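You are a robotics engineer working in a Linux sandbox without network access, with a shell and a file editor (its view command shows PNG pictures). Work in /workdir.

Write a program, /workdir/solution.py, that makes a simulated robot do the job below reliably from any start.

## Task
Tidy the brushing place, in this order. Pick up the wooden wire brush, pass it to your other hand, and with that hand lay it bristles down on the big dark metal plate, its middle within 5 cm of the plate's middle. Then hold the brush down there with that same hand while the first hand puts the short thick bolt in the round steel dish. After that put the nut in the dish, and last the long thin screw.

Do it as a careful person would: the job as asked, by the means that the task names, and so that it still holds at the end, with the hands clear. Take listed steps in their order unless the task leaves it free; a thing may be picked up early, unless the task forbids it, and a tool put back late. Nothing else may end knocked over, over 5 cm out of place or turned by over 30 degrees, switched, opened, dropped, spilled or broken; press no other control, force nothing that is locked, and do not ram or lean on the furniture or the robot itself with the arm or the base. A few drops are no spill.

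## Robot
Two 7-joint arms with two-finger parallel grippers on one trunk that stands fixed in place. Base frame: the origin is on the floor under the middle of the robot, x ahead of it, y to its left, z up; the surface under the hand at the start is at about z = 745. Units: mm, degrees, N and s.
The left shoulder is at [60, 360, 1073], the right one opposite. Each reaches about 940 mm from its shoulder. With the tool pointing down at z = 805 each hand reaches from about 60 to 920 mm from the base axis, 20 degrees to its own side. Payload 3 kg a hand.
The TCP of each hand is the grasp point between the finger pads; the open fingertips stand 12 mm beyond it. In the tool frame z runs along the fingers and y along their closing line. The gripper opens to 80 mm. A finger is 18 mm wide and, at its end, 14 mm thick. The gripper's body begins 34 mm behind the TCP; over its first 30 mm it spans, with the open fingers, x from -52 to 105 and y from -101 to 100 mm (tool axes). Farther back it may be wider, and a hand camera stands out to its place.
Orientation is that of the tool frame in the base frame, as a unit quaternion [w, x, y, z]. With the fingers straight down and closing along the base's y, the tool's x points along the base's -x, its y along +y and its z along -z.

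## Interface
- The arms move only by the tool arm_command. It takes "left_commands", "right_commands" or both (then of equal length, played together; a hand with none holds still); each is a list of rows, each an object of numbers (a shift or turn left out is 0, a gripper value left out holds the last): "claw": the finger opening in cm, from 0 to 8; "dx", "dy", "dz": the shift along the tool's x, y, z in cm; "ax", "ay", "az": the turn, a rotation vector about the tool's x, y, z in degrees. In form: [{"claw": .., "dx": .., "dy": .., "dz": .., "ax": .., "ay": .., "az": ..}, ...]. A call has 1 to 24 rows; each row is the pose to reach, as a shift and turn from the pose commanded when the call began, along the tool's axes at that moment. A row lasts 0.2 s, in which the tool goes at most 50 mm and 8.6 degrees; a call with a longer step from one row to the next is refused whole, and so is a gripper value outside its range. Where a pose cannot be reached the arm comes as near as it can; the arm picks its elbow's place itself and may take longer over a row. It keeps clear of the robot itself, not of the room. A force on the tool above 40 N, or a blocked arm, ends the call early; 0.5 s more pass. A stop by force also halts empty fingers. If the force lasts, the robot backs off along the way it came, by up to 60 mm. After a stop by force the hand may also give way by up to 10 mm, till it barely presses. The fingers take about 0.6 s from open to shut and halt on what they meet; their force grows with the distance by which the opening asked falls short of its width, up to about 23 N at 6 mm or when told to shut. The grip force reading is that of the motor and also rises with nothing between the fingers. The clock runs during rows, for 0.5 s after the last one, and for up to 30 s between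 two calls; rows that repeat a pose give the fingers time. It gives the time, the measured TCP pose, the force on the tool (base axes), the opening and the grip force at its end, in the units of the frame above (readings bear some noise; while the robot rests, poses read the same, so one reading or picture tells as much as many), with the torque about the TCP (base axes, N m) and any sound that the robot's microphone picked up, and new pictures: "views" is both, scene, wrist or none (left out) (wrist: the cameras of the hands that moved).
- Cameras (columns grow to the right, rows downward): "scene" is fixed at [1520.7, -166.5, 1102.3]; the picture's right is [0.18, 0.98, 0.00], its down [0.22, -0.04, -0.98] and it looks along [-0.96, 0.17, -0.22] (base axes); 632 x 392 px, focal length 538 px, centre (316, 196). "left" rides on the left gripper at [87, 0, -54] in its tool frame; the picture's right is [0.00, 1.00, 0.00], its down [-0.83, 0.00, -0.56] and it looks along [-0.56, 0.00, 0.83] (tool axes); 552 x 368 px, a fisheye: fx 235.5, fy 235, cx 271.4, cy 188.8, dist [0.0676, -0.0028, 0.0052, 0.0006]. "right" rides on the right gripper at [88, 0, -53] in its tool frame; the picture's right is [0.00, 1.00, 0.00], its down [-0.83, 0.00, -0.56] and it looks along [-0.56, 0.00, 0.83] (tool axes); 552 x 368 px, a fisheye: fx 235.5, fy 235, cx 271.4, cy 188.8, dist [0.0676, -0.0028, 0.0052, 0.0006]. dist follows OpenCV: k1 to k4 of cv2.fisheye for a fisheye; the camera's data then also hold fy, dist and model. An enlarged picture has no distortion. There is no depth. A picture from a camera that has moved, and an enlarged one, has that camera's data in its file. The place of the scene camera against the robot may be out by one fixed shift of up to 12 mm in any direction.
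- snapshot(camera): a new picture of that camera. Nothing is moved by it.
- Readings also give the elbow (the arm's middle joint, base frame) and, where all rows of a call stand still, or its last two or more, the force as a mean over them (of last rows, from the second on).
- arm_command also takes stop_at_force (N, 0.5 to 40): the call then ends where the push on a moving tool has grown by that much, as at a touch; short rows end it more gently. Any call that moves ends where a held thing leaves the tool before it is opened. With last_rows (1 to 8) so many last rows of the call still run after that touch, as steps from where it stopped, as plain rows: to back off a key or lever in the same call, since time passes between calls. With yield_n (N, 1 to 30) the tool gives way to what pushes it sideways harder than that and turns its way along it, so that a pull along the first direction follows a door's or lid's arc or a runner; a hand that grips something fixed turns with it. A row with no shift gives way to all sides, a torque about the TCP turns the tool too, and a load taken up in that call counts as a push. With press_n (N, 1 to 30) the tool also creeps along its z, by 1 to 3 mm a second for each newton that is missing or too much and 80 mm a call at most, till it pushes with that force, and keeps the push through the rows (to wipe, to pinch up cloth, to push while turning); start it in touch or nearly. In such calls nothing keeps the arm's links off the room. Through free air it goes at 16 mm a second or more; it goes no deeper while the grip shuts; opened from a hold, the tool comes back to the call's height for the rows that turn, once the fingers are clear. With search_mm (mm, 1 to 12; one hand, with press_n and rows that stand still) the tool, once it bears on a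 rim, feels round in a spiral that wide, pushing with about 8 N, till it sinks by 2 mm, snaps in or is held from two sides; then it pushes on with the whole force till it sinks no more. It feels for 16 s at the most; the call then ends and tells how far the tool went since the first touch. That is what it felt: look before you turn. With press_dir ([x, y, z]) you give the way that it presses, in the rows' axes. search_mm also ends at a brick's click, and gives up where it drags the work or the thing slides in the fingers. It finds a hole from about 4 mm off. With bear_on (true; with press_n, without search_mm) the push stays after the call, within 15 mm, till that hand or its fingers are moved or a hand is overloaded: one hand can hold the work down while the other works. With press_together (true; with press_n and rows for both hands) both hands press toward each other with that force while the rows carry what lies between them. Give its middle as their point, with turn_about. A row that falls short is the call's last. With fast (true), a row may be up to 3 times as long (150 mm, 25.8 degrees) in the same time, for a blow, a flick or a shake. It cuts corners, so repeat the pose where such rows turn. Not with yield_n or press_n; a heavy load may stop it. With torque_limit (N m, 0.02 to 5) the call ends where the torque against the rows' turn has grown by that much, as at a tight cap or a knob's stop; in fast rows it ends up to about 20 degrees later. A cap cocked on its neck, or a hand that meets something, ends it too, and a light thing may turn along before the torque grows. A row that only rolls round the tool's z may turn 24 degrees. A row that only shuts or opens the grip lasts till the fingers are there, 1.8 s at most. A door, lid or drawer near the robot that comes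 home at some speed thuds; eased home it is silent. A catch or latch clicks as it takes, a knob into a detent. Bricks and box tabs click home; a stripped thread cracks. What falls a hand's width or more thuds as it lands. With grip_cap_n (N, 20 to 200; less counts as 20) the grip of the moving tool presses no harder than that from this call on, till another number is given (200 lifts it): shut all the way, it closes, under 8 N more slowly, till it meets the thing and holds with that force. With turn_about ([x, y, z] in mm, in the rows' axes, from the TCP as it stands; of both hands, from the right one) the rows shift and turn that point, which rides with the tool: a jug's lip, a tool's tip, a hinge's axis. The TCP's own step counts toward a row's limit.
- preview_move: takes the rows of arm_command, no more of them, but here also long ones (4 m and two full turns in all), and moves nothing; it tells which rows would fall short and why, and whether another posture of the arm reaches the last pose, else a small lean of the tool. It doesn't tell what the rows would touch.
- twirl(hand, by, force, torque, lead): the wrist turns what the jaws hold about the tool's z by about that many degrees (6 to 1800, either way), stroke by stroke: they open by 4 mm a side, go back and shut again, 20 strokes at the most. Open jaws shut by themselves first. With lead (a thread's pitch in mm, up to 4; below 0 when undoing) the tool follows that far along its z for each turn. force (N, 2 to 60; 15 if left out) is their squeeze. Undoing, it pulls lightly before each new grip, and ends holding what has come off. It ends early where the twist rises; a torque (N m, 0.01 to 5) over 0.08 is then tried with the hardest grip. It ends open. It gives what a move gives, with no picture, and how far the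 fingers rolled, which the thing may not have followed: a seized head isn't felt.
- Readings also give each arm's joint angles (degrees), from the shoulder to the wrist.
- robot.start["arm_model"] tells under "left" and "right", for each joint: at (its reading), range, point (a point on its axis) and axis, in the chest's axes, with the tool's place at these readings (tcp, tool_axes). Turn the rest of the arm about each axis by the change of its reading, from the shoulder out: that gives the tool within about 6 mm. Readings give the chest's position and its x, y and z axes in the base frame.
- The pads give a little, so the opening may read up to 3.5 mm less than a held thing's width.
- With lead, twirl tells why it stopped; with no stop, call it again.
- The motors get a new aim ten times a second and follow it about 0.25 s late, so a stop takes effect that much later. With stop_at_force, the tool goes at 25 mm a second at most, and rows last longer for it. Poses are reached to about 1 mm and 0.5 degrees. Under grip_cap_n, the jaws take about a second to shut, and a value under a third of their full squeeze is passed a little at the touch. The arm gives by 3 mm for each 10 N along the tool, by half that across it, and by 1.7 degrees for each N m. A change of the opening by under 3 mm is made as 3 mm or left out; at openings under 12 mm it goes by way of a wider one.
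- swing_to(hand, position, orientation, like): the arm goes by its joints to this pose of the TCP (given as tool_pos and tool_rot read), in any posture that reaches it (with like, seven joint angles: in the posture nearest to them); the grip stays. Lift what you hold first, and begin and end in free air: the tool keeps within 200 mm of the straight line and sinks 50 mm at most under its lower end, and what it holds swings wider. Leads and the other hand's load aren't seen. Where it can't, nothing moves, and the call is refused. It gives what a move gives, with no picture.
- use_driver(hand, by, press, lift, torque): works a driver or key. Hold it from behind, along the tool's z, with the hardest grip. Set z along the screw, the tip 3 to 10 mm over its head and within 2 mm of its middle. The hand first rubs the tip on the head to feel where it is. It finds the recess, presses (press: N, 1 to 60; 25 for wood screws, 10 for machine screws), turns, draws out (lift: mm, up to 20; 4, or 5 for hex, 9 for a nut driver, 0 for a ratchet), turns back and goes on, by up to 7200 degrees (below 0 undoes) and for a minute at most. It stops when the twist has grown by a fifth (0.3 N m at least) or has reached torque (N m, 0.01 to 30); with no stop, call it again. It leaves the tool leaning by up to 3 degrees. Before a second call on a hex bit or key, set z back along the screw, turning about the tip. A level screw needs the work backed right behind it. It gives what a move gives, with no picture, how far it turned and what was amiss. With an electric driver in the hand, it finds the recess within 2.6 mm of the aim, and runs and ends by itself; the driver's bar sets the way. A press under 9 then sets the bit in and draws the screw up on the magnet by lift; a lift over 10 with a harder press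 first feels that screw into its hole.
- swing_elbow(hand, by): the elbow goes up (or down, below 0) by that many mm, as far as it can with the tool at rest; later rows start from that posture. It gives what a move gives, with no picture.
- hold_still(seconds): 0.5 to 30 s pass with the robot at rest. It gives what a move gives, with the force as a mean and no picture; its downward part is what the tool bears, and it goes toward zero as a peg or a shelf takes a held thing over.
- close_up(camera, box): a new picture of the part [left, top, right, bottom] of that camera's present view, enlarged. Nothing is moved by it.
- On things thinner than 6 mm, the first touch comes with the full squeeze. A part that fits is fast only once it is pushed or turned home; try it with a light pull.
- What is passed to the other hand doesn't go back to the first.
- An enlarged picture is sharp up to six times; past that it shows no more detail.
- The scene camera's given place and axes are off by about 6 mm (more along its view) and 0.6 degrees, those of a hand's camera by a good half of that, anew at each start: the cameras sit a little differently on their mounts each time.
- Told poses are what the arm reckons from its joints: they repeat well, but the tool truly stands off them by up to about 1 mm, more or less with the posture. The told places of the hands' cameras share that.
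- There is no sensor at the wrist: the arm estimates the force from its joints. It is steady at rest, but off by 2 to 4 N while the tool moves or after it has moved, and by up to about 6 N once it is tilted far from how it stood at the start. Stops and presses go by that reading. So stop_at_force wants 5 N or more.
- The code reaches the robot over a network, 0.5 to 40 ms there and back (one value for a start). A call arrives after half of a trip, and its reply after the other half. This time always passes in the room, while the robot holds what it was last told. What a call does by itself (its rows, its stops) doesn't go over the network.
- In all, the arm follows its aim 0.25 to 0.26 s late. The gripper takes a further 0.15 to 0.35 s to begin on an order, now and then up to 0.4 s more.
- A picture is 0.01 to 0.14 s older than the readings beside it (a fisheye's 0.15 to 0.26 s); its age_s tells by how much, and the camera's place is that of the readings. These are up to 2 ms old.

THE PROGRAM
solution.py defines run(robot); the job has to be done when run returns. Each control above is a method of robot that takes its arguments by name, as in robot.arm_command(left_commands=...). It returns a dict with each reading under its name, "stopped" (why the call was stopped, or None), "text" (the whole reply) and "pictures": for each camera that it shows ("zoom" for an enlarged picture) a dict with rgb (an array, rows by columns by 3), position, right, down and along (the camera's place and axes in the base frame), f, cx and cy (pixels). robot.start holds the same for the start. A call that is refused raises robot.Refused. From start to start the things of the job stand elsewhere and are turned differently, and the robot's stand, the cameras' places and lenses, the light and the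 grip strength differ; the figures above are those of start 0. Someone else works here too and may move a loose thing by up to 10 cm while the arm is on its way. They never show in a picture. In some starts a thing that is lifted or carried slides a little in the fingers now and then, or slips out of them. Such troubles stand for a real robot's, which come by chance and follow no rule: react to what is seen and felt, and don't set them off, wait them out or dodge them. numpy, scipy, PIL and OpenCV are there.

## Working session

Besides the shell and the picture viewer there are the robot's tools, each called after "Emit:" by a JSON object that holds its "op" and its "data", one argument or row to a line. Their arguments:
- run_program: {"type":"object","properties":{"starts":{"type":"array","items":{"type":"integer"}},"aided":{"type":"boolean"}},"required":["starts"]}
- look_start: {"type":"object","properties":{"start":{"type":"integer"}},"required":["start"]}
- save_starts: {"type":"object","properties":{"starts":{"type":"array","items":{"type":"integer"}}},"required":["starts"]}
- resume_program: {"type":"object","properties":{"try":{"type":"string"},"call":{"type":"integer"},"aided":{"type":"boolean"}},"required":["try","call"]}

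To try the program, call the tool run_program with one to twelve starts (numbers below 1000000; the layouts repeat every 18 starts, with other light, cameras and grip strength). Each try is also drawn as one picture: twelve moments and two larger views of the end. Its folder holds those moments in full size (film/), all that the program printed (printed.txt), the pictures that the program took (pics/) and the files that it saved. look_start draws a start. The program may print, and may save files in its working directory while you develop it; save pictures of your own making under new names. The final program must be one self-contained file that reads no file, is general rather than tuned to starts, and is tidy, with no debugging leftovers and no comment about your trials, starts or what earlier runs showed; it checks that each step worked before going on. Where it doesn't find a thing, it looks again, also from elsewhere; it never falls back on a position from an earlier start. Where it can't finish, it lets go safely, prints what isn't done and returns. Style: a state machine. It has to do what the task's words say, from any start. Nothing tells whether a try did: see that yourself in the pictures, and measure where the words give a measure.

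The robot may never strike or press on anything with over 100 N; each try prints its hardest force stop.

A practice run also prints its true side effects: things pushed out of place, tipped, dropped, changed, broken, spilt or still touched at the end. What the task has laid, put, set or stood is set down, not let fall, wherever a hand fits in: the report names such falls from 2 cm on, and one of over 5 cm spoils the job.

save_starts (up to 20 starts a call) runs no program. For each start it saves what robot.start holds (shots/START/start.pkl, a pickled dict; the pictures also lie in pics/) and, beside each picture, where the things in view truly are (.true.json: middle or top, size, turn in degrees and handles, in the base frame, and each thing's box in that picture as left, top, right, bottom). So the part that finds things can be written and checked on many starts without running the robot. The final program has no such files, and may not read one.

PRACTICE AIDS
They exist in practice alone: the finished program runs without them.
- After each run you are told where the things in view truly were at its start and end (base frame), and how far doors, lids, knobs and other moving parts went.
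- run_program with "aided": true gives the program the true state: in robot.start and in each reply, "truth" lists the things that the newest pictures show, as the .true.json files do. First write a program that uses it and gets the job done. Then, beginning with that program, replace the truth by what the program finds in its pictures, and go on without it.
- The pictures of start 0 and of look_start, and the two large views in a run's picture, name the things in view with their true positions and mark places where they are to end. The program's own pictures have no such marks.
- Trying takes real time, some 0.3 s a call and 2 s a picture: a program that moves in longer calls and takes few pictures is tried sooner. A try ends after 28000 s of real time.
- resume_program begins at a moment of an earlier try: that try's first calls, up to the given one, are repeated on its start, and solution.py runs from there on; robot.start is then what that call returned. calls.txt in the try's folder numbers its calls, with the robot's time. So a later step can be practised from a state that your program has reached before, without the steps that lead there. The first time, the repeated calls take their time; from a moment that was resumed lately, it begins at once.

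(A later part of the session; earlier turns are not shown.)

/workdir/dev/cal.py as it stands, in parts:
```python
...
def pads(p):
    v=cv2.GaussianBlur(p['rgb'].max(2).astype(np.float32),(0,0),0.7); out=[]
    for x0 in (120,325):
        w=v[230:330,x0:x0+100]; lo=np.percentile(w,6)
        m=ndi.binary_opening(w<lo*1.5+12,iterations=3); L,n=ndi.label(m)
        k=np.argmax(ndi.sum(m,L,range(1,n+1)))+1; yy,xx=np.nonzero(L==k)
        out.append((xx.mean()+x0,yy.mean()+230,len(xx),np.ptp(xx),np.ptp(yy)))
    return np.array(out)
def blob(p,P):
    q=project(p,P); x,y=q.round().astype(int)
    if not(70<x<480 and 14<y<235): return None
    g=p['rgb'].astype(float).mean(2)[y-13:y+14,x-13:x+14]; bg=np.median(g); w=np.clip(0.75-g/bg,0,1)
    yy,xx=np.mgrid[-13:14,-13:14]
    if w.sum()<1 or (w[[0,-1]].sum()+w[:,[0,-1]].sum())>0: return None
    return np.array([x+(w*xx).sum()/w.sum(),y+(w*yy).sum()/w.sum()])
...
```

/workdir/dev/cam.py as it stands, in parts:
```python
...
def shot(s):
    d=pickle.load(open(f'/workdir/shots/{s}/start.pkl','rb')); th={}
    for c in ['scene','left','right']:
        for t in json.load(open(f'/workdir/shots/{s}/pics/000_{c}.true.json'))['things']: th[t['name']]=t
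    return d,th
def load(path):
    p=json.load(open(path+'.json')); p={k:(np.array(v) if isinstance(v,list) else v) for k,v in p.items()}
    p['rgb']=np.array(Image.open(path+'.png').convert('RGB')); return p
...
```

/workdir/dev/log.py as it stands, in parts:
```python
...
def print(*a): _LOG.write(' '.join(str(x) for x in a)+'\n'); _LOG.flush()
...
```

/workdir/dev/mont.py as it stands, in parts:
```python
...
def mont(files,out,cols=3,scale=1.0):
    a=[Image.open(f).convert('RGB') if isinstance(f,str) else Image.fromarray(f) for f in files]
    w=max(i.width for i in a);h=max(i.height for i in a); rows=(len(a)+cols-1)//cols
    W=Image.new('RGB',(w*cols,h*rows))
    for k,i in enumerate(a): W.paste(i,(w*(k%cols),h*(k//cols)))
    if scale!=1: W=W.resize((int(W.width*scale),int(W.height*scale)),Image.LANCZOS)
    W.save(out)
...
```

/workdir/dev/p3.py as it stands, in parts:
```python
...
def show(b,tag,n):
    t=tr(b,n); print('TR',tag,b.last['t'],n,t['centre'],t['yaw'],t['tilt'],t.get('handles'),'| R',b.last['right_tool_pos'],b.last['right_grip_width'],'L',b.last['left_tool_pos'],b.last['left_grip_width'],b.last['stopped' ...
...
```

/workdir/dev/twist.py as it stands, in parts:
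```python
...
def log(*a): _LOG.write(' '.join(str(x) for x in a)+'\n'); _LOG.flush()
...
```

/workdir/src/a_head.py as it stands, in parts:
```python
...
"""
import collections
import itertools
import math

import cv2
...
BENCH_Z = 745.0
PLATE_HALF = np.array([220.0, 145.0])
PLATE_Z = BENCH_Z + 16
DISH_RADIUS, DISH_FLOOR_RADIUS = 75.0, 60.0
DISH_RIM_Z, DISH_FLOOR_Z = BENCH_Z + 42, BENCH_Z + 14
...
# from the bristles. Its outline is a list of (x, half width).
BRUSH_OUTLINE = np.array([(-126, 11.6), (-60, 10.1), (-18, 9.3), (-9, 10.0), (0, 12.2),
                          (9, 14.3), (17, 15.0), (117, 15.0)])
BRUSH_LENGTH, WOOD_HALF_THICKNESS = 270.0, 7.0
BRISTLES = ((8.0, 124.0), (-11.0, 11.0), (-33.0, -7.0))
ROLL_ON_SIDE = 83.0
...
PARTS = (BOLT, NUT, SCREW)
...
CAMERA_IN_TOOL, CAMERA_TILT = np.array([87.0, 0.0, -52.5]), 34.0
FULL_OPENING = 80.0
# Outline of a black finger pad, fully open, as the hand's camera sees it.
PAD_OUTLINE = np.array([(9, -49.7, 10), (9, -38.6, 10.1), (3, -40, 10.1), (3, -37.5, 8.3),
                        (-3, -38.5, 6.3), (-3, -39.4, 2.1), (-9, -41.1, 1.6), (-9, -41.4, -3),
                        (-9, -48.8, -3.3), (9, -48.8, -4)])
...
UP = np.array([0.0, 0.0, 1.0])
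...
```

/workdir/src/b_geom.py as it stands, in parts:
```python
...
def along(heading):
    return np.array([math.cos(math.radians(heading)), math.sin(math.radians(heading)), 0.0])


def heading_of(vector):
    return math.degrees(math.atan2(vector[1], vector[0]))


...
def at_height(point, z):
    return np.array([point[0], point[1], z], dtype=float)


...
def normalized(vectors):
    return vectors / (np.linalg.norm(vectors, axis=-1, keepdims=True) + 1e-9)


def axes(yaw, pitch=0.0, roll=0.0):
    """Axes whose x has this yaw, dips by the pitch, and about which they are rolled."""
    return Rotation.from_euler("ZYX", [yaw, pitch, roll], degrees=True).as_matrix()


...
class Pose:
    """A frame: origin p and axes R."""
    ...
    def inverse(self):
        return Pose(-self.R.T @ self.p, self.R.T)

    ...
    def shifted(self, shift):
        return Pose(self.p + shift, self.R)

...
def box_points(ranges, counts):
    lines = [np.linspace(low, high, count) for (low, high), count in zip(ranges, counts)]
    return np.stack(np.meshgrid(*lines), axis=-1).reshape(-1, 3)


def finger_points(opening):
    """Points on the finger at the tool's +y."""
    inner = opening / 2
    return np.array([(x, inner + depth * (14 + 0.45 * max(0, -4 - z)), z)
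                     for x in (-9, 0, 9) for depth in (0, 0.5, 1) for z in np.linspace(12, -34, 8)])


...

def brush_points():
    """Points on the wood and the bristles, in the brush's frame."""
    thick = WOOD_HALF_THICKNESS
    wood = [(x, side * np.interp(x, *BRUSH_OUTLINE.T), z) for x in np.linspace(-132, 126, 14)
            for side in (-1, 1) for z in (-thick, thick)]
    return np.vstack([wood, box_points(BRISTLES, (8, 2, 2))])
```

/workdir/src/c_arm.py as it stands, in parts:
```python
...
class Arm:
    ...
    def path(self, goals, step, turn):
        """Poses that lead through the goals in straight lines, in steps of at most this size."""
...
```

```bash
cd /workdir && cat dev/base.py dev/p3.py && cat dev/cam.py dev/cal.py dev/cal2.py dev/mont.py
```

```text
import numpy as np, cv2, math, pickle
from scipy.spatial.transform import Rotation as Rot

def rot_of(q): return Rot.from_quat([q[1],q[2],q[3],q[0]]).as_matrix()
def down(heading, lean=0.0):
    """tool x toward heading (deg), z down; lean>0 leans the body toward the camera side"""
    h=math.radians(heading); x=np.array([math.cos(h),math.sin(h),0]); z=np.array([0,0,-1.0]); y=np.cross(z,x)
    return np.column_stack([x,y,z])@Rot.from_euler('y',-lean,degrees=True).as_matrix()
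class B:
    def __init__(s,robot): s.r=robot; s.last=robot.start
    def pose(s,h): return np.array(s.last[h+'_tool_pos']),rot_of(s.last[h+'_tool_rot'])
    def row(s,h,p,R,claw=None):
        p0,R0=s.pose(h); d=R0.T@(np.array(p)-p0)/10; a=Rot.from_matrix(R0.T@R).as_rotvec(degrees=True)
        r=dict(dx=d[0],dy=d[1],dz=d[2],ax=a[0],ay=a[1],az=a[2]); r={k:float(v) for k,v in r.items()}
        if claw is not None: r['claw']=claw/10
        return r
    def move(s,h,p,R=None,claw=None,step=35,turn=7.5,**kw):
        while True:
            p0,R0=s.pose(h)
            if R is None: R=R0
            p=np.array(p,float); rv=Rot.from_matrix(R0.T@R).as_rotvec()
            n=max(1,math.ceil(np.linalg.norm(p-p0)/step),math.ceil(np.degrees(np.linalg.norm(rv))/turn))
            rows=[s.row(h,p0+(p-p0)*i/n,R0@Rot.from_rotvec(rv*i/n).as_matrix(),claw) for i in range(1,min(n,24)+1)]
            s.last=s.r.arm_command(**{h+'_commands':rows},**kw)
            if n<=24 or s.last['stopped']: break
        p1,R1=s.pose(h)
        if s.last['stopped'] or np.linalg.norm(p1-p)>3: print('move',h,p.round(1),'err',(p1-p).round(1),round(np.degrees(Rot.from_matrix(R1.T@R).magnitude()),1),s.last['stopped'],'F',s.last[h+'_wrist_force'],'T',s.last[h+'_wrist_torque'],'w',s.last[h+'_grip_width'],s.last[h+'_joint angles'])
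        return s.last
    def grip(s,h,w,n=3,**kw):
        s.last=s.r.arm_command(**{h+'_commands':[dict(claw=w/10)]*n},**kw)
        print('grip',h,w,s.last[h+'_grip_width'],s.last[h+'_grasp_force'],s.last['t'],s.last['stopped'])
        return s.last
def thing(rep,name):
    for t in rep['truth']:
        if t['name']==name: return t
SH={'left':np.array([60,360,1073.]),'right':np.array([60,-360,1073.])}
def stretch(h,p,R):
    z=R[:,2]; v=np.array(p)-207*z-SH[h]; a=v@z; r=np.linalg.norm(v-a*z)
    return math.hypot(a,r-88)
def tool(hd,lean=0,roll=0): return down(hd,lean)@Rot.from_euler('x',roll,degrees=True).as_matrix() if False else Rot.from_rotvec(np.radians(roll)*unit(hd)).as_matrix()@down(hd,lean)
def unit(a): return np.array([math.cos(math.radians(a)),math.sin(math.radians(a)),0])
def tr(b,n):
    t=thing(b.last,n)
    if t: b.mem[n]=t
    return b.mem.get(n)
def show(b,tag,n):
    t=tr(b,n); print('TR',tag,b.last['t'],n,t['centre'],t['yaw'],t['tilt'],t.get('handles'),'| R',b.last['right_tool_pos'],b.last['right_grip_width'],'L',b.last['left_tool_pos'],b.last['left_grip_width'],b.last['stopped'],b.last.get('sound'))
def run(robot):
    b=B(robot); b.mem={}
    b.move('left',[480,300,1100],down(180)); b.move('right',[430,-250,1100],down(180),views='both')
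    for t in b.last['truth']: b.mem[t['name']]=t
    N='wire brush'
    for k in range(4):
        t=tr(b,N); c=np.array(t['centre']); c[2]=778; u=unit(t['yaw']); rad=c-SH['right']; rad[2]=0
        tipfirst=u@rad<0
        s=108 if tipfirst else 8; hd=t['yaw']+(0 if tipfirst else 180); g=c+s*u
        cands=[(abs(l-(18 if tipfirst else 12))+2*abs(r),l,r) for l in range(10,26 if tipfirst else 17) for r in range(-16,17,2) if stretch('right',g,tool(hd,l,r))<708]
        if not cands: print('OUT OF REACH',g); return
        _,l,r=min(cands); R=tool(hd,l,r); print('plan',tipfirst,l,r)
        b.move('right',g+[0,0,150]+20*unit(hd),tool(hd,l),claw=80,views='wrist'); show(b,'hover',N)
        if np.linalg.norm(np.array(tr(b,N)['centre'])[:2]-c[:2])>3: print('MOVED at hover'); continue
        b.move('right',g-45*R[:,2],R,claw=56,views='wrist'); show(b,'pre',N)
        if np.linalg.norm(np.array(tr(b,N)['centre'])[:2]-c[:2])>3: print('MOVED at pre'); b.move('right',g+[0,0,150]); continue
        b.move('right',g,R,stop_at_force=8); b.grip('right',0); show(b,'grip',N)
        if b.last['right_grip_width']>25: break
        print('MISSED'); b.grip('right',60); b.move('right',g+[0,0,150])
    b.move('right',g+[0,0,45],tool(hd,l),step=15); show(b,'lift',N)
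    H=np.array([600,-20,825.])
    b.move('right',H,tool(270,l),step=25,turn=6,views='both'); show(b,'carried',N)
    if b.last['right_grip_width']<15: print('LOST',b.last['stopped'],[l for l in b.last['text'].split(chr(10)) if 'sound' in l or 'thud' in l]); b.last=robot.hold_still(seconds=2); print('TRUTH',[(t['name'],t['centre'],t['yaw'],t['tilt']) for t in b.last['truth'] if 'plate' not in t['name']]); return
    ll=14 if tipfirst else 20; sl=8 if tipfirst else 108
    RL=tool(90,ll); G=H+[0,100,0]
    b.move('left',G+[0,40,110],RL,claw=60,views='wrist'); show(b,'lhover',N)
    b.move('left',G-40*RL[:,2],RL,views='wrist')
    b.move('left',G,RL,stop_at_force=8); b.grip('left',0); show(b,'both',N)
    if b.last['left_grip_width']<15: print('LOST',b.last['stopped'],[l for l in b.last['text'].split(chr(10)) if 'sound' in l or 'thud' in l]); b.last=robot.hold_still(seconds=2); print('TRUTH',[(t['name'],t['centre'],t['yaw'],t['tilt']) for t in b.last['truth'] if 'plate' not in t['name']]); return
    b.grip('right',60); show(b,'released',N)
    b.move('right',H-60*tool(270,l)[:,2]); b.move('right',[550,-300,1000],down(200),views='both'); show(b,'away',N)
    P=np.array(tr(b,'cast plate')['centre']); P[2]=794
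    rad=SH['left']-P; hd=math.degrees(math.atan2(rad[1],rad[0]))%360
    if np.linalg.norm(rad[:2])<700: hd=120
    G=P+unit(hd)*(-sl if tipfirst else sl); RL=tool(hd,ll)
    b.move('left',G+[0,0,30],RL,step=25,turn=6,views='wrist'); show(b,'over',N)
    if b.last['left_grip_width']<15: print('LOST',b.last['stopped'],[l for l in b.last['text'].split(chr(10)) if 'sound' in l or 'thud' in l]); b.last=robot.hold_still(seconds=2); print('TRUTH',[(t['name'],t['centre'],t['yaw'],t['tilt']) for t in b.last['truth'] if 'plate' not in t['name']]); return
    b.move('left',G-[0,0,6],stop_at_force=6); show(b,'down',N)
    b.grip('left',60); show(b,'laid',N)
    b.move('left',G-50*RL[:,2])
    t=tr(b,N); Q=np.array(t['centre'])+60*unit(t['yaw']); Q[2]=801+12
    b.move('left',Q+[0,0,110],down(hd),claw=80,views='wrist'); show(b,'look',N)
    b.move('left',Q+[0,0,15],down(hd),claw=0); b.grip('left',0)
    b.move('left',Q+[0,0,-4],stop_at_force=6)
    b.last=robot.arm_command(left_commands=[{}]*5,press_n=10,bear_on=True); print('PRESS',b.last['left_wrist_force'],b.last['text'].split(chr(10))[-2:]); show(b,'held',N)
    for n,off in [('short bolt',28),('steel nut',-28),('75 mm screw',0)]:
        for k in range(4):
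            if tr(b,n) is None: print('UNKNOWN',n); return
            c=np.array(tr(b,n)['centre']); c[2]=757
            b.move('right',c+[0,0,120],down(180),claw=80,views='wrist'); show(b,'hover',n)
            if np.linalg.norm(np.array(tr(b,n)['centre'])[:2]-c[:2])>3: print('MOVED at hover'); continue
            b.move('right',c+[0,0,35],claw=32,views='wrist'); show(b,'pre',n)
            if np.linalg.norm(np.array(tr(b,n)['centre'])[:2]-c[:2])>3: print('MOVED at pre'); continue
            b.move('right',c-[0,0,3],stop_at_force=6); print(b.last['stopped'])
            b.move('right',b.pose('right')[0]+[0,0,1]); b.grip('right',0); show(b,'grip',n)
            if b.last['right_grip_width']<2: print('MISSED'); b.grip('right',32); b.move('right',c+[0,0,120]); continue
            b.move('right',c+[0,0,50],step=15,views='wrist'); show(b,'lift',n)
            D=np.array(tr(b,'steel parts dish')['centre']); D[2]=760; rad=SH['right']-D; hd=math.degrees(math.atan2(rad[1],rad[0]))%360
            G=D+off*unit(hd+90)+(15 if off else 25)*unit(hd)
            l=min(l for l in range(0,40) if stretch('right',G,down(hd,l))<708); print('dish lean',l)
            if b.last['right_grip_width']>2: b.move('right',G+[0,0,48],down(hd,l),step=25,views='wrist'); show(b,'over',n)
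            if b.last['right_grip_width']<2: print('LOST',b.last['stopped'],[l for l in b.last['text'].split(chr(10)) if 'sound' in l or 'thud' in l]); b.last=robot.hold_still(seconds=2); print('TRUTH',[(t['name'],t['centre'],t['yaw'],t['tilt']) for t in b.last['truth'] if 'plate' not in t['name']]); b.grip('right',32); b.move('right',b.pose('right')[0]+[0,0,100],views='both');show(b,'lost',n); continue
            b.move('right',G-[0,0,3],stop_at_force=6); show(b,'down',n)
            b.grip('right',b.last['right_grip_width']+10); b.move('right',G+[0,0,50]); b.move('right',D+[0,0,130]+20*unit(hd),down(hd,l+5),claw=80,views='wrist'); show(b,'in',n); show(b,'dish','steel parts dish')
            break
        if n=='short bolt':
            print('LF',b.last['left_wrist_force']); b.move('left',Q+[0,0,150]); show(b,'freed',N)
import numpy as np, json, pickle, cv2, math
from PIL import Image
def project(p,P):
    P=np.asarray(P,float)-p['position']; x,y,z=P@p['right'],P@p['down'],P@p['along']
    if 'dist' not in p: return np.stack([p['cx']+p['f']*x/z,p['cy']+p['f']*y/z],-1)
    r=np.hypot(x,y)+1e-9; t=np.arctan2(r,z); k=p['dist']; d=t*(1+k[0]*t**2+k[1]*t**4+k[2]*t**6+k[3]*t**8)/r
    return np.stack([p['cx']+p['f']*x*d,p['cy']+p['fy']*y*d],-1)
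def shot(s):
    d=pickle.load(open(f'/workdir/shots/{s}/start.pkl','rb')); th={}
    for c in ['scene','left','right']:
        for t in json.load(open(f'/workdir/shots/{s}/pics/000_{c}.true.json'))['things']: th[t['name']]=t
    return d,th
def load(path):
    p=json.load(open(path+'.json')); p={k:(np.array(v) if isinstance(v,list) else v) for k,v in p.items()}
    p['rgb']=np.array(Image.open(path+'.png').convert('RGB')); return p
def unit(a): return np.array([math.cos(math.radians(a)),math.sin(math.radians(a)),0])
from cam import *
from scipy.spatial.transform import Rotation as Rot
from scipy import ndimage as ndi
np.set_printoptions(precision=2,suppress=True,linewidth=150)
def rot_of(q): return Rot.from_quat([q[1],q[2],q[3],q[0]]).as_matrix()
def rays(p,q):
    q=np.atleast_2d(q).astype(float); x=(q[:,0]-p['cx'])/p['f']; y=(q[:,1]-p['cy'])/p['fy']; d=np.hypot(x,y)+1e-9; t=d.copy(); k=p['dist']
    for _ in range(8): t=d/(1+k[0]*t**2+k[1]*t**4+k[2]*t**6+k[3]*t**8)
    s=np.sin(t)/d
    return np.outer(x*s,p['right'])+np.outer(y*s,p['down'])+np.outer(np.cos(t),p['along'])
def pads(p):
    v=cv2.GaussianBlur(p['rgb'].max(2).astype(np.float32),(0,0),0.7); out=[]
    for x0 in (120,325):
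        w=v[230:330,x0:x0+100]; lo=np.percentile(w,6)
        m=ndi.binary_opening(w<lo*1.5+12,iterations=3); L,n=ndi.label(m)
        k=np.argmax(ndi.sum(m,L,range(1,n+1)))+1; yy,xx=np.nonzero(L==k)
        out.append((xx.mean()+x0,yy.mean()+230,len(xx),np.ptp(xx),np.ptp(yy)))
    return np.array(out)
def blob(p,P):
    q=project(p,P); x,y=q.round().astype(int)
    if not(70<x<480 and 14<y<235): return None
    g=p['rgb'].astype(float).mean(2)[y-13:y+14,x-13:x+14]; bg=np.median(g); w=np.clip(0.75-g/bg,0,1)
    yy,xx=np.mgrid[-13:14,-13:14]
    if w.sum()<1 or (w[[0,-1]].sum()+w[:,[0,-1]].sum())>0: return None
    return np.array([x+(w*xx).sum()/w.sum(),y+(w*yy).sum()/w.sum()])
if __name__=='__main__':
  rows=[]
  for s in range(58):
    d,th=shot(s)
    for c in ['left','right']:
        p=d['pictures'][c]; R=rot_of(d[c+'_tool_rot']); T=np.array(d[c+'_tool_pos'])
        o=R.T@(p['position']-T); a=R.T@p['along']; pd=pads(p); r=rays(p,pd[:,:2])@R
        t=(0-o[0])/r[:,0]; X=o+r*t[:,None]
        e=None
        if 'steel nut' in th:
            P=np.array(th['steel nut']['centre']); q=blob(p,P)
            if q is not None: rr=rays(p,q)[0]; e=(p['position']+rr*(748.2-p['position'][2])/rr[2]-P)[:2]
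        rows.append((s,c,o,a,pd,r,X,e,p,T,R))
        if s<10: print(s,c,o,a,round(p['f'],1),p['cx'],p['cy'],pd[:,2],X.ravel(),e)
  print('told pos sd',np.std([r[2] for r in rows],0),'mean',np.mean([r[2] for r in rows],0),'along sd',np.std([r[3] for r in rows],0))
  print('area',np.percentile([r[4][:,2] for r in rows],[0,2,10,50,90,98,100]))
  X=np.array([r[6].ravel() for r in rows]); print(np.median(X,0),X.std(0))
  E=np.array([r[7] for r in rows if r[7] is not None]); print(len(E),E.mean(0),E.std(0),np.abs(E).max(0))
  pickle.dump(rows,open('/tmp/rows.pkl','wb'))
from cal import *
from scipy.optimize import minimize
rows=pickle.load(open('/tmp/rows.pkl','rb'))
def tool_cam(p,T,R,t=np.zeros(3)):
    q=dict(p); q['position']=R.T@(p['position']-T)+t
    for k in('right','down','along'): q[k]=R.T@p[k]
    return q
s,c,o,a,pd,r,X,e,p,T,R=[r for r in rows if r[0]==11 and r[1]=='left'][0]
# outline of the pad on the picture's left, read from the enlarged picture
Z=np.array([(617,359),(690,365),(693,390),(706,402),(707,437),(694,462),(694,484),(684,512),(636,508),(586,446)],float)
px=(Z-[540,270])/0.75/4+[125,235]-0.375
depth=np.array([9,9,3,3,-3,-3,-9,-9,-9,9.])
def back(cam):
    r=rays(cam,px); return cam['position']+r*((depth-cam['position'][0])/r[:,0])[:,None]
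def fit(cam,V):
    g=np.log(cv2.GaussianBlur(cam['rgb'].max(2).astype(np.float32),(0,0),1.0)+10)
    f=np.linspace(0.1,0.9,6)[:,None,None]; out=[]
    A=np.concatenate([V,V*[1,-1,1]]); Bv=np.concatenate([np.roll(V,-1,0),np.roll(V,-1,0)*[1,-1,1]]); sg=np.repeat([1,-1],len(V))[:,None]
    def cost(t,w):
        a,b=project(cam,A-t),project(cam,Bv-t); d=b-a; n=np.c_[d[:,1],-d[:,0]]*sg; L=np.linalg.norm(n,axis=1); n/=L[:,None]
        m=a+f*d; S=lambda q: ndi.map_coordinates(g,[q[...,1],q[...,0]],order=1)
        return -(np.clip(S(m+w*n)-S(m-w*n),-.6,.9)*L).sum()/L.sum()/6
    G=[np.array(t) for t in np.stack(np.meshgrid(*[np.arange(-12,13,3.)]*3),-1).reshape(-1,3)]
    t=min(G,key=lambda t:cost(t,4))
    for w in(3,1.5):
        r=minimize(cost,t,args=(w,),method='Nelder-Mead',options=dict(initial_simplex=t+np.vstack([np.zeros(3),np.eye(3)])*w/2,xatol=.05)); t=r.x
    return t,-r.fun
off=np.zeros(3)
for it in range(2):
    V=back(tool_cam(p,T,R,off))
    res=[fit(tool_cam(r[8],r[9],r[10]),V) for r in rows]; ts=np.array([x[0] for x in res]); sc=np.array([x[1] for x in res])
    print(ts.mean(0),ts.std(0),np.abs(ts).max(0),np.percentile(sc,[0,5,50,100]),res[[r[:2] for r in rows].index((11,'left'))]); off=off-ts.mean(0)
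print(repr(V.round(1)))
E0=[];E1=[]
for r,t in zip(rows,ts):
    if r[7] is None: continue
    pp=dict(r[8]); pp['position']=pp['position']+r[10]@t; P=np.array(shot(r[0])[1]['steel nut']['centre']); q=blob(r[8],P); rr=rays(pp,q)[0]
    E1.append((pp['position']+rr*(748.2-pp['position'][2])/rr[2]-P)[:2]); E0.append(r[7])
for E in(E0,E1): print(np.mean(E,0),np.std(E,0),np.abs(E).max(0))
import sys
from PIL import Image
def mont(files,out,cols=3,scale=1.0):
    a=[Image.open(f).convert('RGB') if isinstance(f,str) else Image.fromarray(f) for f in files]
    w=max(i.width for i in a);h=max(i.height for i in a); rows=(len(a)+cols-1)//cols
    W=Image.new('RGB',(w*cols,h*rows))
    for k,i in enumerate(a): W.paste(i,(w*(k%cols),h*(k//cols)))
    if scale!=1: W=W.resize((int(W.width*scale),int(W.height*scale)),Image.LANCZOS)
    W.save(out)
if __name__=='__main__':
    d=sys.argv[1]; mont([f'{d}/pics/{n}.png' for n in sys.argv[2:]],'/tmp/v.png')
```

```bash
cd /workdir && python3 dev/mont.py runs/010_start5 004_right 023_right 070_right 088_right 106_right 124_right 098_scene 100_scene 102_scene && cat runs/010_start5/calls.txt | head -60
```

```text
1 2.7 s arm_command
2 5.5 s arm_command
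3 5.5 s snapshot
4 5.5 s close_up
5 5.5 s preview_move
6 7.2 s arm_command
7 10.9 s arm_command
8 12.5 s arm_command
9 17.0 s arm_command
10 18.3 s arm_command
11 18.3 s snapshot
12 21.4 s arm_command
13 21.4 s snapshot
14 25.4 s arm_command
15 25.4 s snapshot
16 26.7 s arm_command
17 29.2 s arm_command
18 30.6 s arm_command
19 30.6 s snapshot
20 30.6 s close_up
21 30.7 s preview_move
22 32.3 s arm_command
23 36.0 s arm_command
24 37.7 s arm_command
25 41.5 s arm_command
26 43.2 s arm_command
27 44.4 s arm_command
28 46.5 s arm_command
29 46.5 s snapshot
30 46.5 s close_up
31 46.5 s preview_move
32 48.1 s arm_command
33 51.9 s arm_command
34 53.6 s arm_command
35 57.1 s arm_command
36 58.9 s arm_command
37 60.0 s arm_command
38 62.1 s arm_command
39 62.1 s snapshot
40 62.2 s close_up
41 62.2 s preview_move
42 63.7 s arm_command
43 67.5 s arm_command
44 69.0 s arm_command
45 73.5 s arm_command
46 74.8 s arm_command
47 74.8 s snapshot
48 77.4 s arm_command
49 77.4 s snapshot
50 81.5 s arm_command
51 81.5 s snapshot
52 82.8 s arm_command
53 85.3 s arm_command
54 86.9 s arm_command
55 86.9 s snapshot
56 86.9 s close_up
57 86.9 s preview_move
58 88.7 s arm_command
59 92.4 s arm_command
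60 93.9 s arm_command
```

View /tmp/v.png

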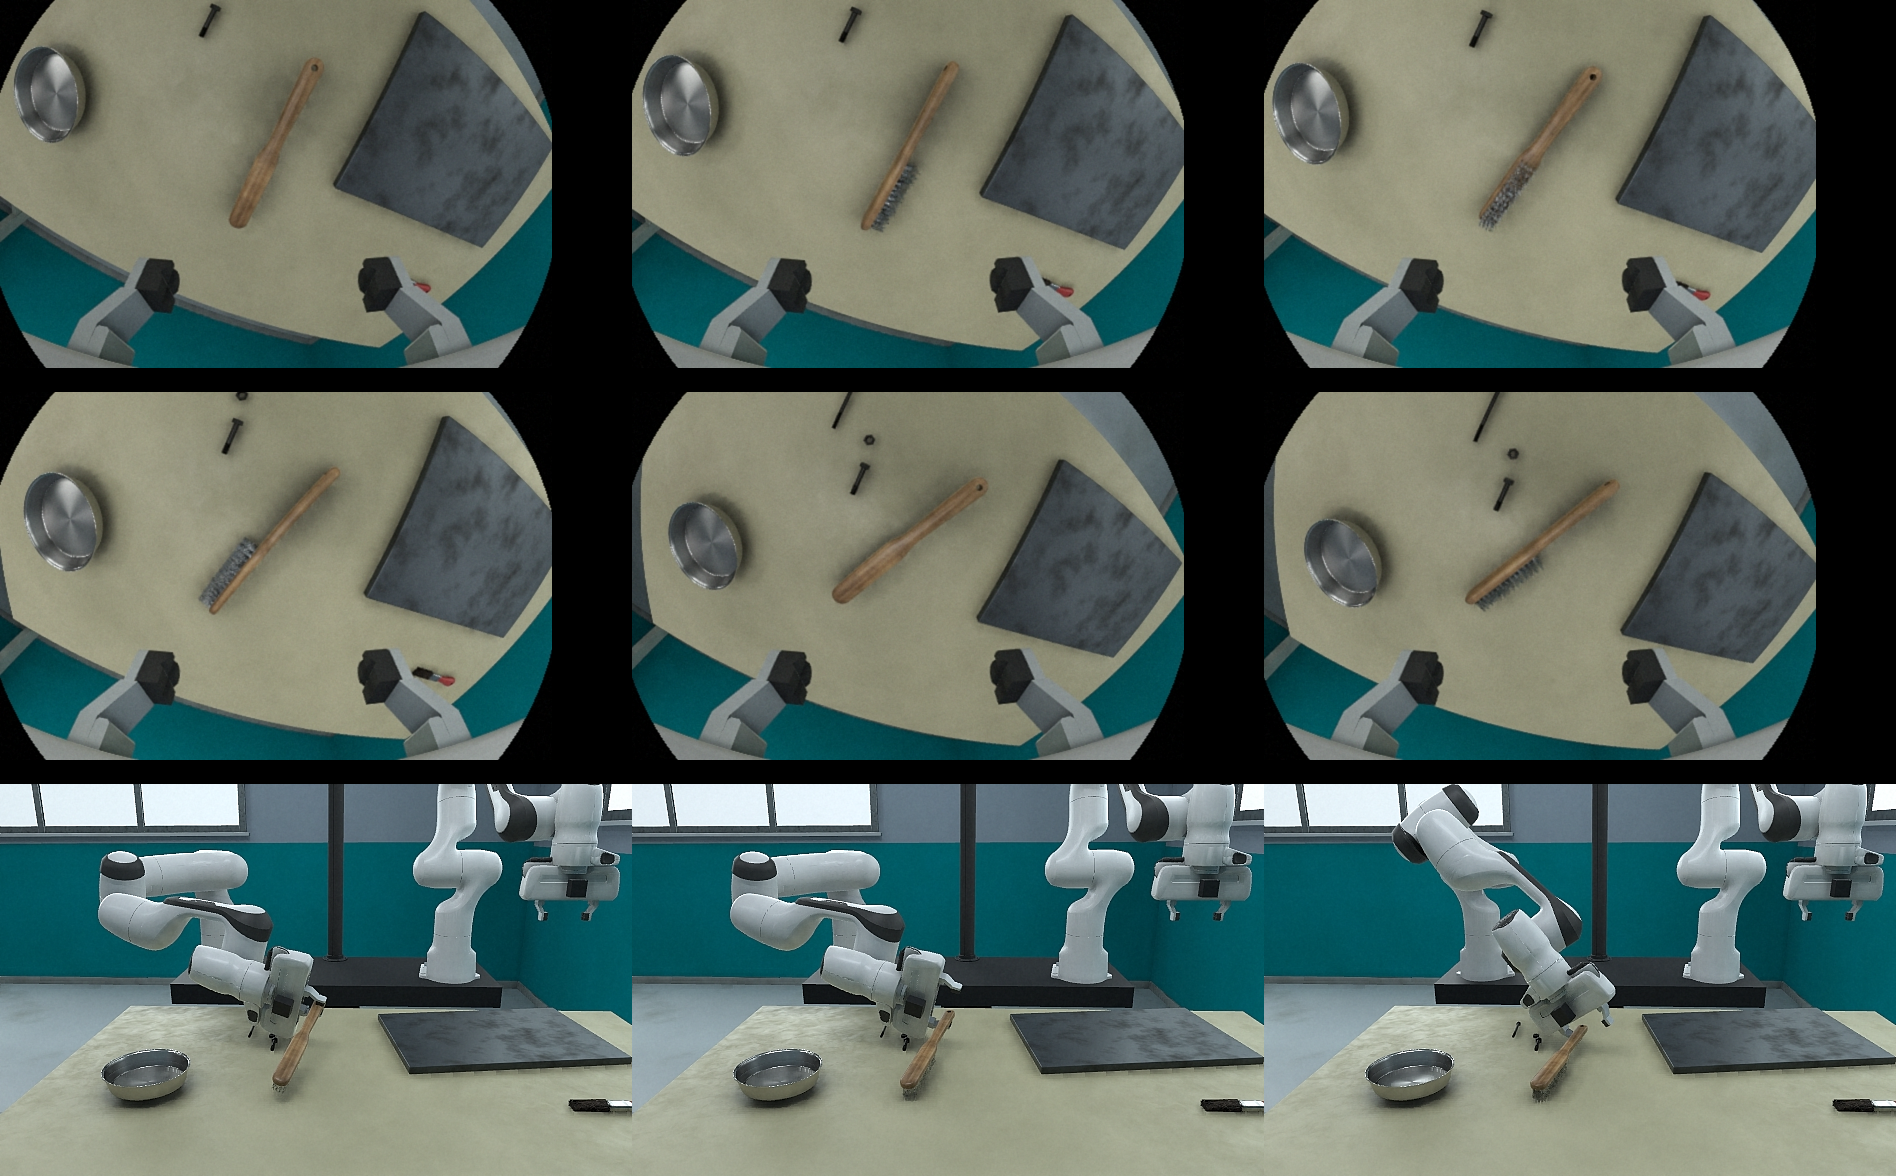

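```bash
cd /workdir && python3 - <<'EOF'
import re
a=open('src/a_head.py').read()
a=a.replace('''import collections
import itertools
''','''import collections
import enum
import itertools
''')
a=a.replace('''BRUSH_OUTLINE = np.array([(-126, 11.6), (-60, 10.1), (-18, 9.3), (-9, 10.0), (0, 12.2),
                          (9, 14.3), (17, 15.0), (117, 15.0)])
BRUSH_LENGTH, WOOD_HALF_THICKNESS = 270.0, 7.0
''','''BRUSH_OUTLINE = np.array([(-137, 3), (-133, 9), (-126, 11.6), (-60, 10.1), (-18, 9.3), (-9, 10),
                          (0, 12.2), (9, 14.3), (17, 15), (117, 15), (126, 11.5), (131, 4)])
WOOD_HALF_THICKNESS, BRUSH_BALANCE = 7.0, 50.0
''')
open('src/a_head.py','w').write(a)
b=open('src/b_geom.py').read()
b=b[:b.index('def brush_points')]+'''def wood_points(first, last):
    """Points on the brush's wood between two places along it, in the brush's frame."""
    stations = np.r_[BRUSH_OUTLINE[:, 0], np.arange(-110, 110, 20)]
    turns = np.radians([0, 45, 90, -45, -90])
    return np.array([(x, side * (np.interp(x, *BRUSH_OUTLINE.T) - 3 * (1 - math.cos(turn)) * 2),
                      WOOD_HALF_THICKNESS * math.sin(turn))
                     for x in stations if first <= x <= last for turn in turns for side in (-1, 1)])


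WOOD_PIECES = [wood_points(-140, -18), wood_points(-18, 17), wood_points(17, 140)]
BRISTLE_POINTS = box_points(BRISTLES, (8, 2, 2))
BRUSH_POINTS = np.vstack([*WOOD_PIECES, BRISTLE_POINTS])


class Bench:
    """Where the things were last seen, each as a pose or None."""

    def __init__(self):
        self.plate = self.dish = self.brush = None
        self.parts = {}

    def beside_plate(self, points):
        return (np.abs(self.plate.inverse().place(points)[..., :2]) - PLATE_HALF).max(axis=-1)

    def floor(self, points):
        if self.plate is None:
            return BENCH_Z
        return np.where(self.beside_plate(points) < 0, PLATE_Z, BENCH_Z)

    def resting_brush(self, place, yaw, roll):
        """The brush as it comes to rest here, which may be across the plate's edge."""
        def settled(pitch):
            brush = Pose(place, axes(yaw, pitch, roll))
            points = brush.place(BRUSH_POINTS)
            return brush.shifted(UP * (self.floor(points) - points[:, 2]).max())

        return min(map(settled, range(-12, 13)), key=lambda brush: brush.place([BRUSH_BALANCE, 0, 0])[2])

    def clearance(self, points, but=None):
        """The least gap between these points and the plate, the dish and the small parts."""
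        z = points[:, 2]
        gaps = [np.maximum(self.beside_plate(points), z - PLATE_Z),
                np.maximum(np.linalg.norm((points - self.dish.p)[:, :2], axis=1) - DISH_RADIUS,
                           z - DISH_RIM_Z)]
        for kind, part in self.parts.items():
            if kind is not but:
                outside = np.abs(part.inverse().place(points)) - [kind.length / 2, 7, 8]
                gaps.append(outside.max(axis=1))
        return np.min(gaps)


'''
open('src/b_geom.py','w').write(b)
EOF
cat > src/d_see.py <<'EOF'


# -------------------------------------------------------------------- seeing

def climb(score, start, steps):
    """The values near the start at which the score is highest, and that score."""
    simplex = np.vstack([start, start + np.diag(steps)])
    best = optimize.minimize(lambda values: -score(values), start, method="Nelder-Mead",
                             options={"initial_simplex": simplex, "xatol": 0.1, "fatol": np.inf})
    return best.x, -best.fun


def fill_hull(canvas, corners, value):
    hull = cv2.convexHull(np.round(corners * 16).astype(np.int32))
    cv2.fillConvexPoly(canvas, hull, value, shift=4)


class View:
    """A picture from a hand's camera; its tones are logarithms of colour against the bench's."""

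    def __init__(self, picture, hand, opening, mount_error=(0, 0, 0), bench_tone=0.0):
        self.picture, self.hand = picture, hand
        self.eye = picture["position"] + hand.R @ mount_error
        rgb = picture["rgb"].astype(np.float32)
        self.tones = np.log(cv2.GaussianBlur(rgb, (0, 0), 0.7) + 4) - np.float32(bench_tone)
        grey = np.log(rgb.mean(axis=2) + 10)
        detail = np.abs(cv2.GaussianBlur(grey, (0, 0), 0.6) - cv2.GaussianBlur(grey, (0, 0), 1.5))
        self.roughness = cv2.medianBlur(cv2.blur(detail, (3, 3)), 5)

        patches, _ = ndimage.label(rgb.max(axis=2) < 8)
        corners = patches[[0, 0, -1, -1], [0, -1, 0, -1]]
        hidden = np.isin(patches, corners[corners > 0]).astype(np.uint8)
        for side in (1, -1):
            fill_hull(hidden, self.pixels(hand.place(finger_points(opening) * [1, side, 1])), 1)
        hidden[BODY_ROW:] = 1
        self.clear = 1 - cv2.dilate(hidden, np.ones((9, 9), np.uint8))

    def pixels(self, points):
        picture = self.picture
        x, y, z = ((points - self.eye) @ picture[axis] for axis in ("right", "down", "along"))
        radius = np.hypot(x, y) + 1e-9
        angle = np.minimum(np.arctan2(radius, z), 1.5)
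        scale = angle * np.polyval([*picture["dist"][::-1], 1], angle ** 2) / radius
        return np.stack([picture["cx"] + picture["f"] * x * scale,
                         picture["cy"] + picture["fy"] * y * scale], axis=-1)

    def mount_error(self):
        """How far the camera sits off its told place, from where it sees the open finger pads."""
        shade = np.log(cv2.GaussianBlur(self.picture["rgb"].max(axis=2).astype(np.float32), (0, 0), 1) + 10)
        outlines = np.stack([PAD_OUTLINE, PAD_OUTLINE[::-1] * [1, -1, 1]])

        def contrast(error, width):
            corners = self.pixels(self.hand.place(outlines - error))
            edges = np.roll(corners, -1, axis=1) - corners
            outward = normalized(edges[..., ::-1] * [1, -1])
            spots = corners + np.linspace(0.1, 0.9, 6)[:, None, None, None] * edges
            outside, inside = (ndimage.map_coordinates(shade, (spots + way * outward).T[::-1], order=1).T
                               for way in (width, -width))
            return np.average(np.clip(outside - inside, -0.6, 0.9).mean(axis=0),
                              weights=np.linalg.norm(edges, axis=-1))

        error = max(box_points([(-12, 12)] * 3, [9] * 3), key=lambda error: contrast(error, 4))
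        for width in (3, 1.5):
            error, sharpness = climb(lambda error: contrast(error, width), error, [width / 2] * 3)
        return error if sharpness > 0.35 else np.zeros(3)

    def bench_tone(self):
        """The bench's colour: it is the warmest thing that fills much of the view."""
        top = Top(self, at_height(self.eye, BENCH_Z) + [150, 0, 0], 350, 5.0)
        warm = top.seen & (top.warmth > np.percentile(top.warmth[top.seen], 60))
        return np.median(top.tones[warm], axis=0)


class Top:
    """What a view shows of a level square, as a map with x along its rows and y down them."""

    def __init__(self, view, centre, half, cell):
        self.eye, self.cell = view.eye, cell
        self.corner = centre - np.array([half, half, 0.0])
        steps = np.arange(0, 2 * half, cell)
        self.points = self.corner + np.dstack(np.broadcast_arrays(steps, steps[:, None], 0.0))
        pixels = view.pixels(self.points).astype(np.float32)
        self.tones, self.roughness, clear = (
            cv2.remap(image, pixels, None, cv2.INTER_LINEAR)
            for image in (view.tones, view.roughness, view.clear.astype(np.float32)))
        self.seen = clear > 0.99
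        red, self.brightness, blue = self.tones.transpose(2, 0, 1)
        self.redness, self.warmth = red - self.brightness, red - blue
        self.wood = self.seen & (self.redness > 0.09) & (self.redness < 0.42) & (self.warmth > 0.08)
        self.grey = self.seen & (self.warmth < -0.12)
        self.bare = self.seen & ~self.wood & ~self.grey

    def cells(self, points):
        """Where these points appear on the map."""
        rays = points - self.eye
        ground = self.eye + rays * ((self.corner[2] - self.eye[2]) / rays[:, 2:])
        return (ground - self.corner)[:, :2] / self.cell

    def blobs(self, mask, least_area):
        """The mask's patches as (cells, pose along the patch, length, area)."""
        labels, _ = ndimage.label(mask)
        for label in np.flatnonzero(np.bincount(labels.ravel()) * self.cell ** 2 > least_area):
            if label:
                cells = labels == label
                points = self.points[cells]
                axis = np.linalg.eigh(np.cov(points.T))[1][:, -1]
                middle, reach = points.mean(axis=0), (points - points.mean(axis=0)) @ axis
                pose = Pose(middle + axis * (reach.max() + reach.min()) / 2, axes(heading_of(axis)))
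                yield cells, pose, np.ptp(reach) + self.cell, len(points) * self.cell ** 2

    def match(self, evidence, beyond, border):
        """The place where a shape best covers the evidence, and how well, from 0 to 1.

        The shape is given by a function that tells how far points lie beyond its outline.
        """
        steps = np.arange(-300 // self.cell, 300 // self.cell + 1) * self.cell
        distance = beyond(np.dstack(np.broadcast_arrays(steps, steps[:, None], 0.0)))
        inside, around = distance < 0, (distance >= 0) & (distance < border)
        kernel = (inside / inside.sum() - around / around.sum()) / 2
        scores = cv2.filter2D(evidence.astype(np.float32), -1, kernel, borderType=cv2.BORDER_CONSTANT)
        best = np.unravel_index(scores.argmax(), scores.shape)
        return self.points[best], scores[best]


def ahead_of(view, z):
    """The middle of what a view shows at this height."""
    way = view.picture["along"]
    return view.eye + way * (z - view.eye[2]) / way[2]


def find_plate(view):
    top = Top(view, ahead_of(view, PLATE_Z), 600, 5.0)
    evidence = 1.0 * top.grey - top.bare
    fits = []
    for yaw in range(0, 180, 3):
        place, score = top.match(evidence, lambda points: (
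            np.abs(points @ axes(yaw))[..., :2] - PLATE_HALF).max(axis=-1), 30)
        fits.append((score, Pose(place, axes(yaw))))
    score, plate = max(fits, key=lambda fit: fit[0])
    DEBUG['plate'] = score
    return plate if score > 0.6 else None


def find_dish(view):
    top = Top(view, ahead_of(view, DISH_RIM_Z), 500, 2.0)
    place, score = top.match(1.0 * top.grey - top.bare,
                             lambda points: np.linalg.norm(points, axis=-1) - DISH_RADIUS, 15)
    DEBUG['dish'] = score
    return Pose(place, axes(0)) if score > 0.6 else None


class BrushMatch:
    """Tells how well a pose of the brush explains the wood and the bristles that a view shows."""

    def __init__(self, view, near, hidden=None):
        self.top = top = Top(view, near.p, 200, 1.0)
        self.seen = top.seen if hidden is None else top.seen & ~hidden(top.points)
        self.wood = top.wood & self.seen
        bristly = ~top.wood & (top.roughness > 0.022)
        self.gains = np.stack([0 * self.seen, (2 * top.wood - 1) * self.seen,
                               0.5 * (2 * bristly - 1) * self.seen])

    def drawn(self, brush):
        """A map with 1 where wood and 2 where bristles would show."""
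        canvas = np.zeros(self.seen.shape, np.uint8)
        layers = [(BRISTLE_POINTS, 2)] + [(piece, 1) for piece in WOOD_PIECES]
        from_below = brush.inverse().place(self.top.eye)[2] < -WOOD_HALF_THICKNESS
        for points, value in layers[::-1] if from_below else layers:
            fill_hull(canvas, self.top.cells(brush.place(points)), value)
        return canvas

    def score(self, brush):
        canvas = self.drawn(brush)
        return self.gains[1][canvas == 1].sum() + self.gains[2][canvas == 2].sum()

    def overlap(self, brush):
        """The share that the expected and the seen wood have in common."""
        expected = (self.drawn(brush) == 1) & self.seen
        return (expected & self.wood).sum() / max((expected | self.wood).sum(), 1)

    def slid(self, brush):
        """The best pose that the brush comes to by sliding on the level, and its score."""
        def moved(values):
            return Pose(brush.p + brush.R @ [values[0], 0, 0] + np.cross(UP, brush.R[:, 0]) * values[1],
                        axes(values[2]) @ brush.R)

        values, score = climb(lambda values: self.score(moved(values)), np.zeros(3), [5, 3, 1])
        return moved(values), score


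def find_brush(view, bench):
    top = Top(view, ahead_of(view, BENCH_Z + 33), 500, 2.0)
    wood = ndimage.binary_closing(top.wood, iterations=2)
    for _, rough, length, _ in sorted(top.blobs(wood, 1200), key=lambda blob: -blob[3])[:3]:
        match, fits = BrushMatch(view, rough), []
        for turn, roll in itertools.product((0, 180), (0, ROLL_ON_SIDE, -ROLL_ON_SIDE, 180)):
            yaw = rough.heading + turn
            brush = bench.resting_brush(rough.p + along(yaw) * max(0, 270 - length) / 2, yaw, roll)
            ray = rough.p - view.eye
            brush = Pose(view.eye + ray * (brush.p[2] - view.eye[2]) / ray[2] + at_height(brush.p - rough.p, 0), brush.R)
            brush, _ = match.slid(brush)
            fits.append(match.slid(bench.resting_brush(brush.p, brush.heading, roll)))
        brush, _ = max(fits, key=lambda fit: fit[1])
        DEBUG['brush'] = (match.overlap(brush), [round(f[1]) for f in fits], match, brush)
        if match.overlap(brush) > 0.55:
            return brush
    return None


def dark_patches(top):
    """Cells that are much darker than what lies around them."""
    size = int(25 / top.cell) | 1
    brightness = np.where(top.seen, top.brightness, -9).astype(np.float32)
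    ground = cv2.morphologyEx(brightness, cv2.MORPH_CLOSE, cv2.getStructuringElement(cv2.MORPH_ELLIPSE, (size, size)))
    return top.seen & (ground - brightness > 0.5)


def find_parts(view):
    """The small parts that lie on the bare bench, by their kinds."""
    top = Top(view, ahead_of(view, BENCH_Z + 4), min(400, 1.5 * (view.eye[2] - BENCH_Z)), 1.0)
    parts = {}
    DEBUG['parts'] = []
    for cells, pose, length, area in top.blobs(dark_patches(top), 60):
        grown = cv2.dilate(cells.astype(np.uint8), np.ones((13, 13), np.uint8)) > 0
        around = grown & ~cells
        DEBUG['parts'].append((pose, length, area, top.bare[around].mean(), top.seen[around].mean()))
        for kind in PARTS:
            shortest, longest = kind.seen_lengths
            if (shortest < length < longest and area / length < 2 * kind.thickness
                    and top.bare[around].mean() > 0.6 and top.seen[around].mean() > 0.85):
                parts[kind] = pose
    return parts
EOF
python3 - <<'EOF'
a=open('/workdir/src/a_head.py').read()
a=a.replace("FULL_OPENING = 80.0\n","FULL_OPENING = 80.0\nBODY_ROW = 330  # from this row on the hand's camera shows the gripper's body\n")
open('/workdir/src/a_head.py','w').write(a)
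EOF
cat > dev/lib.py <<'EOF'
import sys,glob,json,pickle
sys.path.insert(0,'/workdir/dev')
DEBUG={}
for _f in sorted(glob.glob('/workdir/src/[a-e]_*.py')): exec(compile(open(_f).read(),_f,'exec'))
from cam import shot,load
from mont import mont
np.set_printoptions(precision=1,suppress=True,linewidth=170)
def hand_of(d,c):
    w,x,y,z=d[c+'_tool_rot']; return Pose(d[c+'_tool_pos'],Rotation.from_quat([x,y,z,w]).as_matrix())
def arrays(p): return {k:(np.array(v) if isinstance(v,(list,tuple)) else v) for k,v in p.items()}
def calib(d,c):
    v=View(arrays(d['pictures'][c]),hand_of(d,c),80); return v.mount_error(),v.bench_tone()
def start_view(s,c,cache={}):
    d,th=shot(s)
    try: cal=pickle.load(open(f'/tmp/cal_{s}_{c}.pkl','rb'))
    except FileNotFoundError: cal=calib(d,c); pickle.dump(cal,open(f'/tmp/cal_{s}_{c}.pkl','wb'))
    return View(arrays(d['pictures'][c]),hand_of(d,c),80,*cal),th,cal
def hand_from_pic(p,d,c):
    p0=arrays(d['pictures'][c]); h0=hand_of(d,c)
    F=lambda q: Pose(q['position'],np.column_stack([q['right'],q['down'],q['along']]))
    return F(p)@F(p0).inverse()@h0
def run_view(folder,name,opening):
    s=int(folder.split('start')[1]); c=name.split('_')[1]; p=load(f'{folder}/pics/{name}'); d,_=shot(s)
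    return View(p,hand_from_pic(p,d,c),opening,*start_view(s,c)[2])
def overlay(v):
    im=v.picture['rgb'].copy(); e=cv2.Canny(v.clear*255,50,100)>0; im[e]=(255,0,0); return im
EOF
cat > /tmp/t1.py <<'EOF'
exec(open('/workdir/dev/lib.py').read())
import time
t=time.time(); v,th,cal=start_view(0,'left'); print(cal,time.time()-t)
p=shot(0)[0]['pictures']['left']; print({k:type(x) for k,x in p.items()})
ims=[overlay(v),overlay(start_view(7,'right')[0])]
for n,o in [('003_right',80),('009_right',29),('023_left',80),('046_right',32),('057_right',80),('071_right',80)]:
    ims.append(overlay(run_view('/workdir/runs/005_start4',n,o)))
mont(ims,'/tmp/v.png')
EOF
python3 /tmp/t1.py; ls runs/005_start4/pics/*.png | xargs -n1 basename | tr '\n' ' '
```

```text
(array([-2.7,  2.7, -0. ]), array([5.1, 5. , 4.9], dtype=float32)) 0.17347049713134766
{'position': <class 'numpy.ndarray'>, 'right': <class 'numpy.ndarray'>, 'down': <class 'numpy.ndarray'>, 'along': <class 'numpy.ndarray'>, 'f': <class 'float'>, 'cx': <class 'float'>, 'cy': <class 'float'>, 'fy': <class 'float'>, 'dist': <class 'numpy.ndarray'>, 'model': <class 'str'>, 'age_s': <class 'float'>, 'rgb': <class 'numpy.ndarray'>}
000_left.png 000_right.png 000_scene.png 002_right.png 002_scene.png 003_right.png 004_right.png 009_right.png 009_scene.png 010_left.png 011_left.png 017_right.png 017_scene.png 018_left.png 023_left.png 029_right.png 030_right.png 035_right.png 037_right.png 042_right.png 044_right.png 046_right.png 051_right.png 052_right.png 057_right.png 059_right.png 060_right.png 065_right.png 066_right.png 071_right.png 
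```

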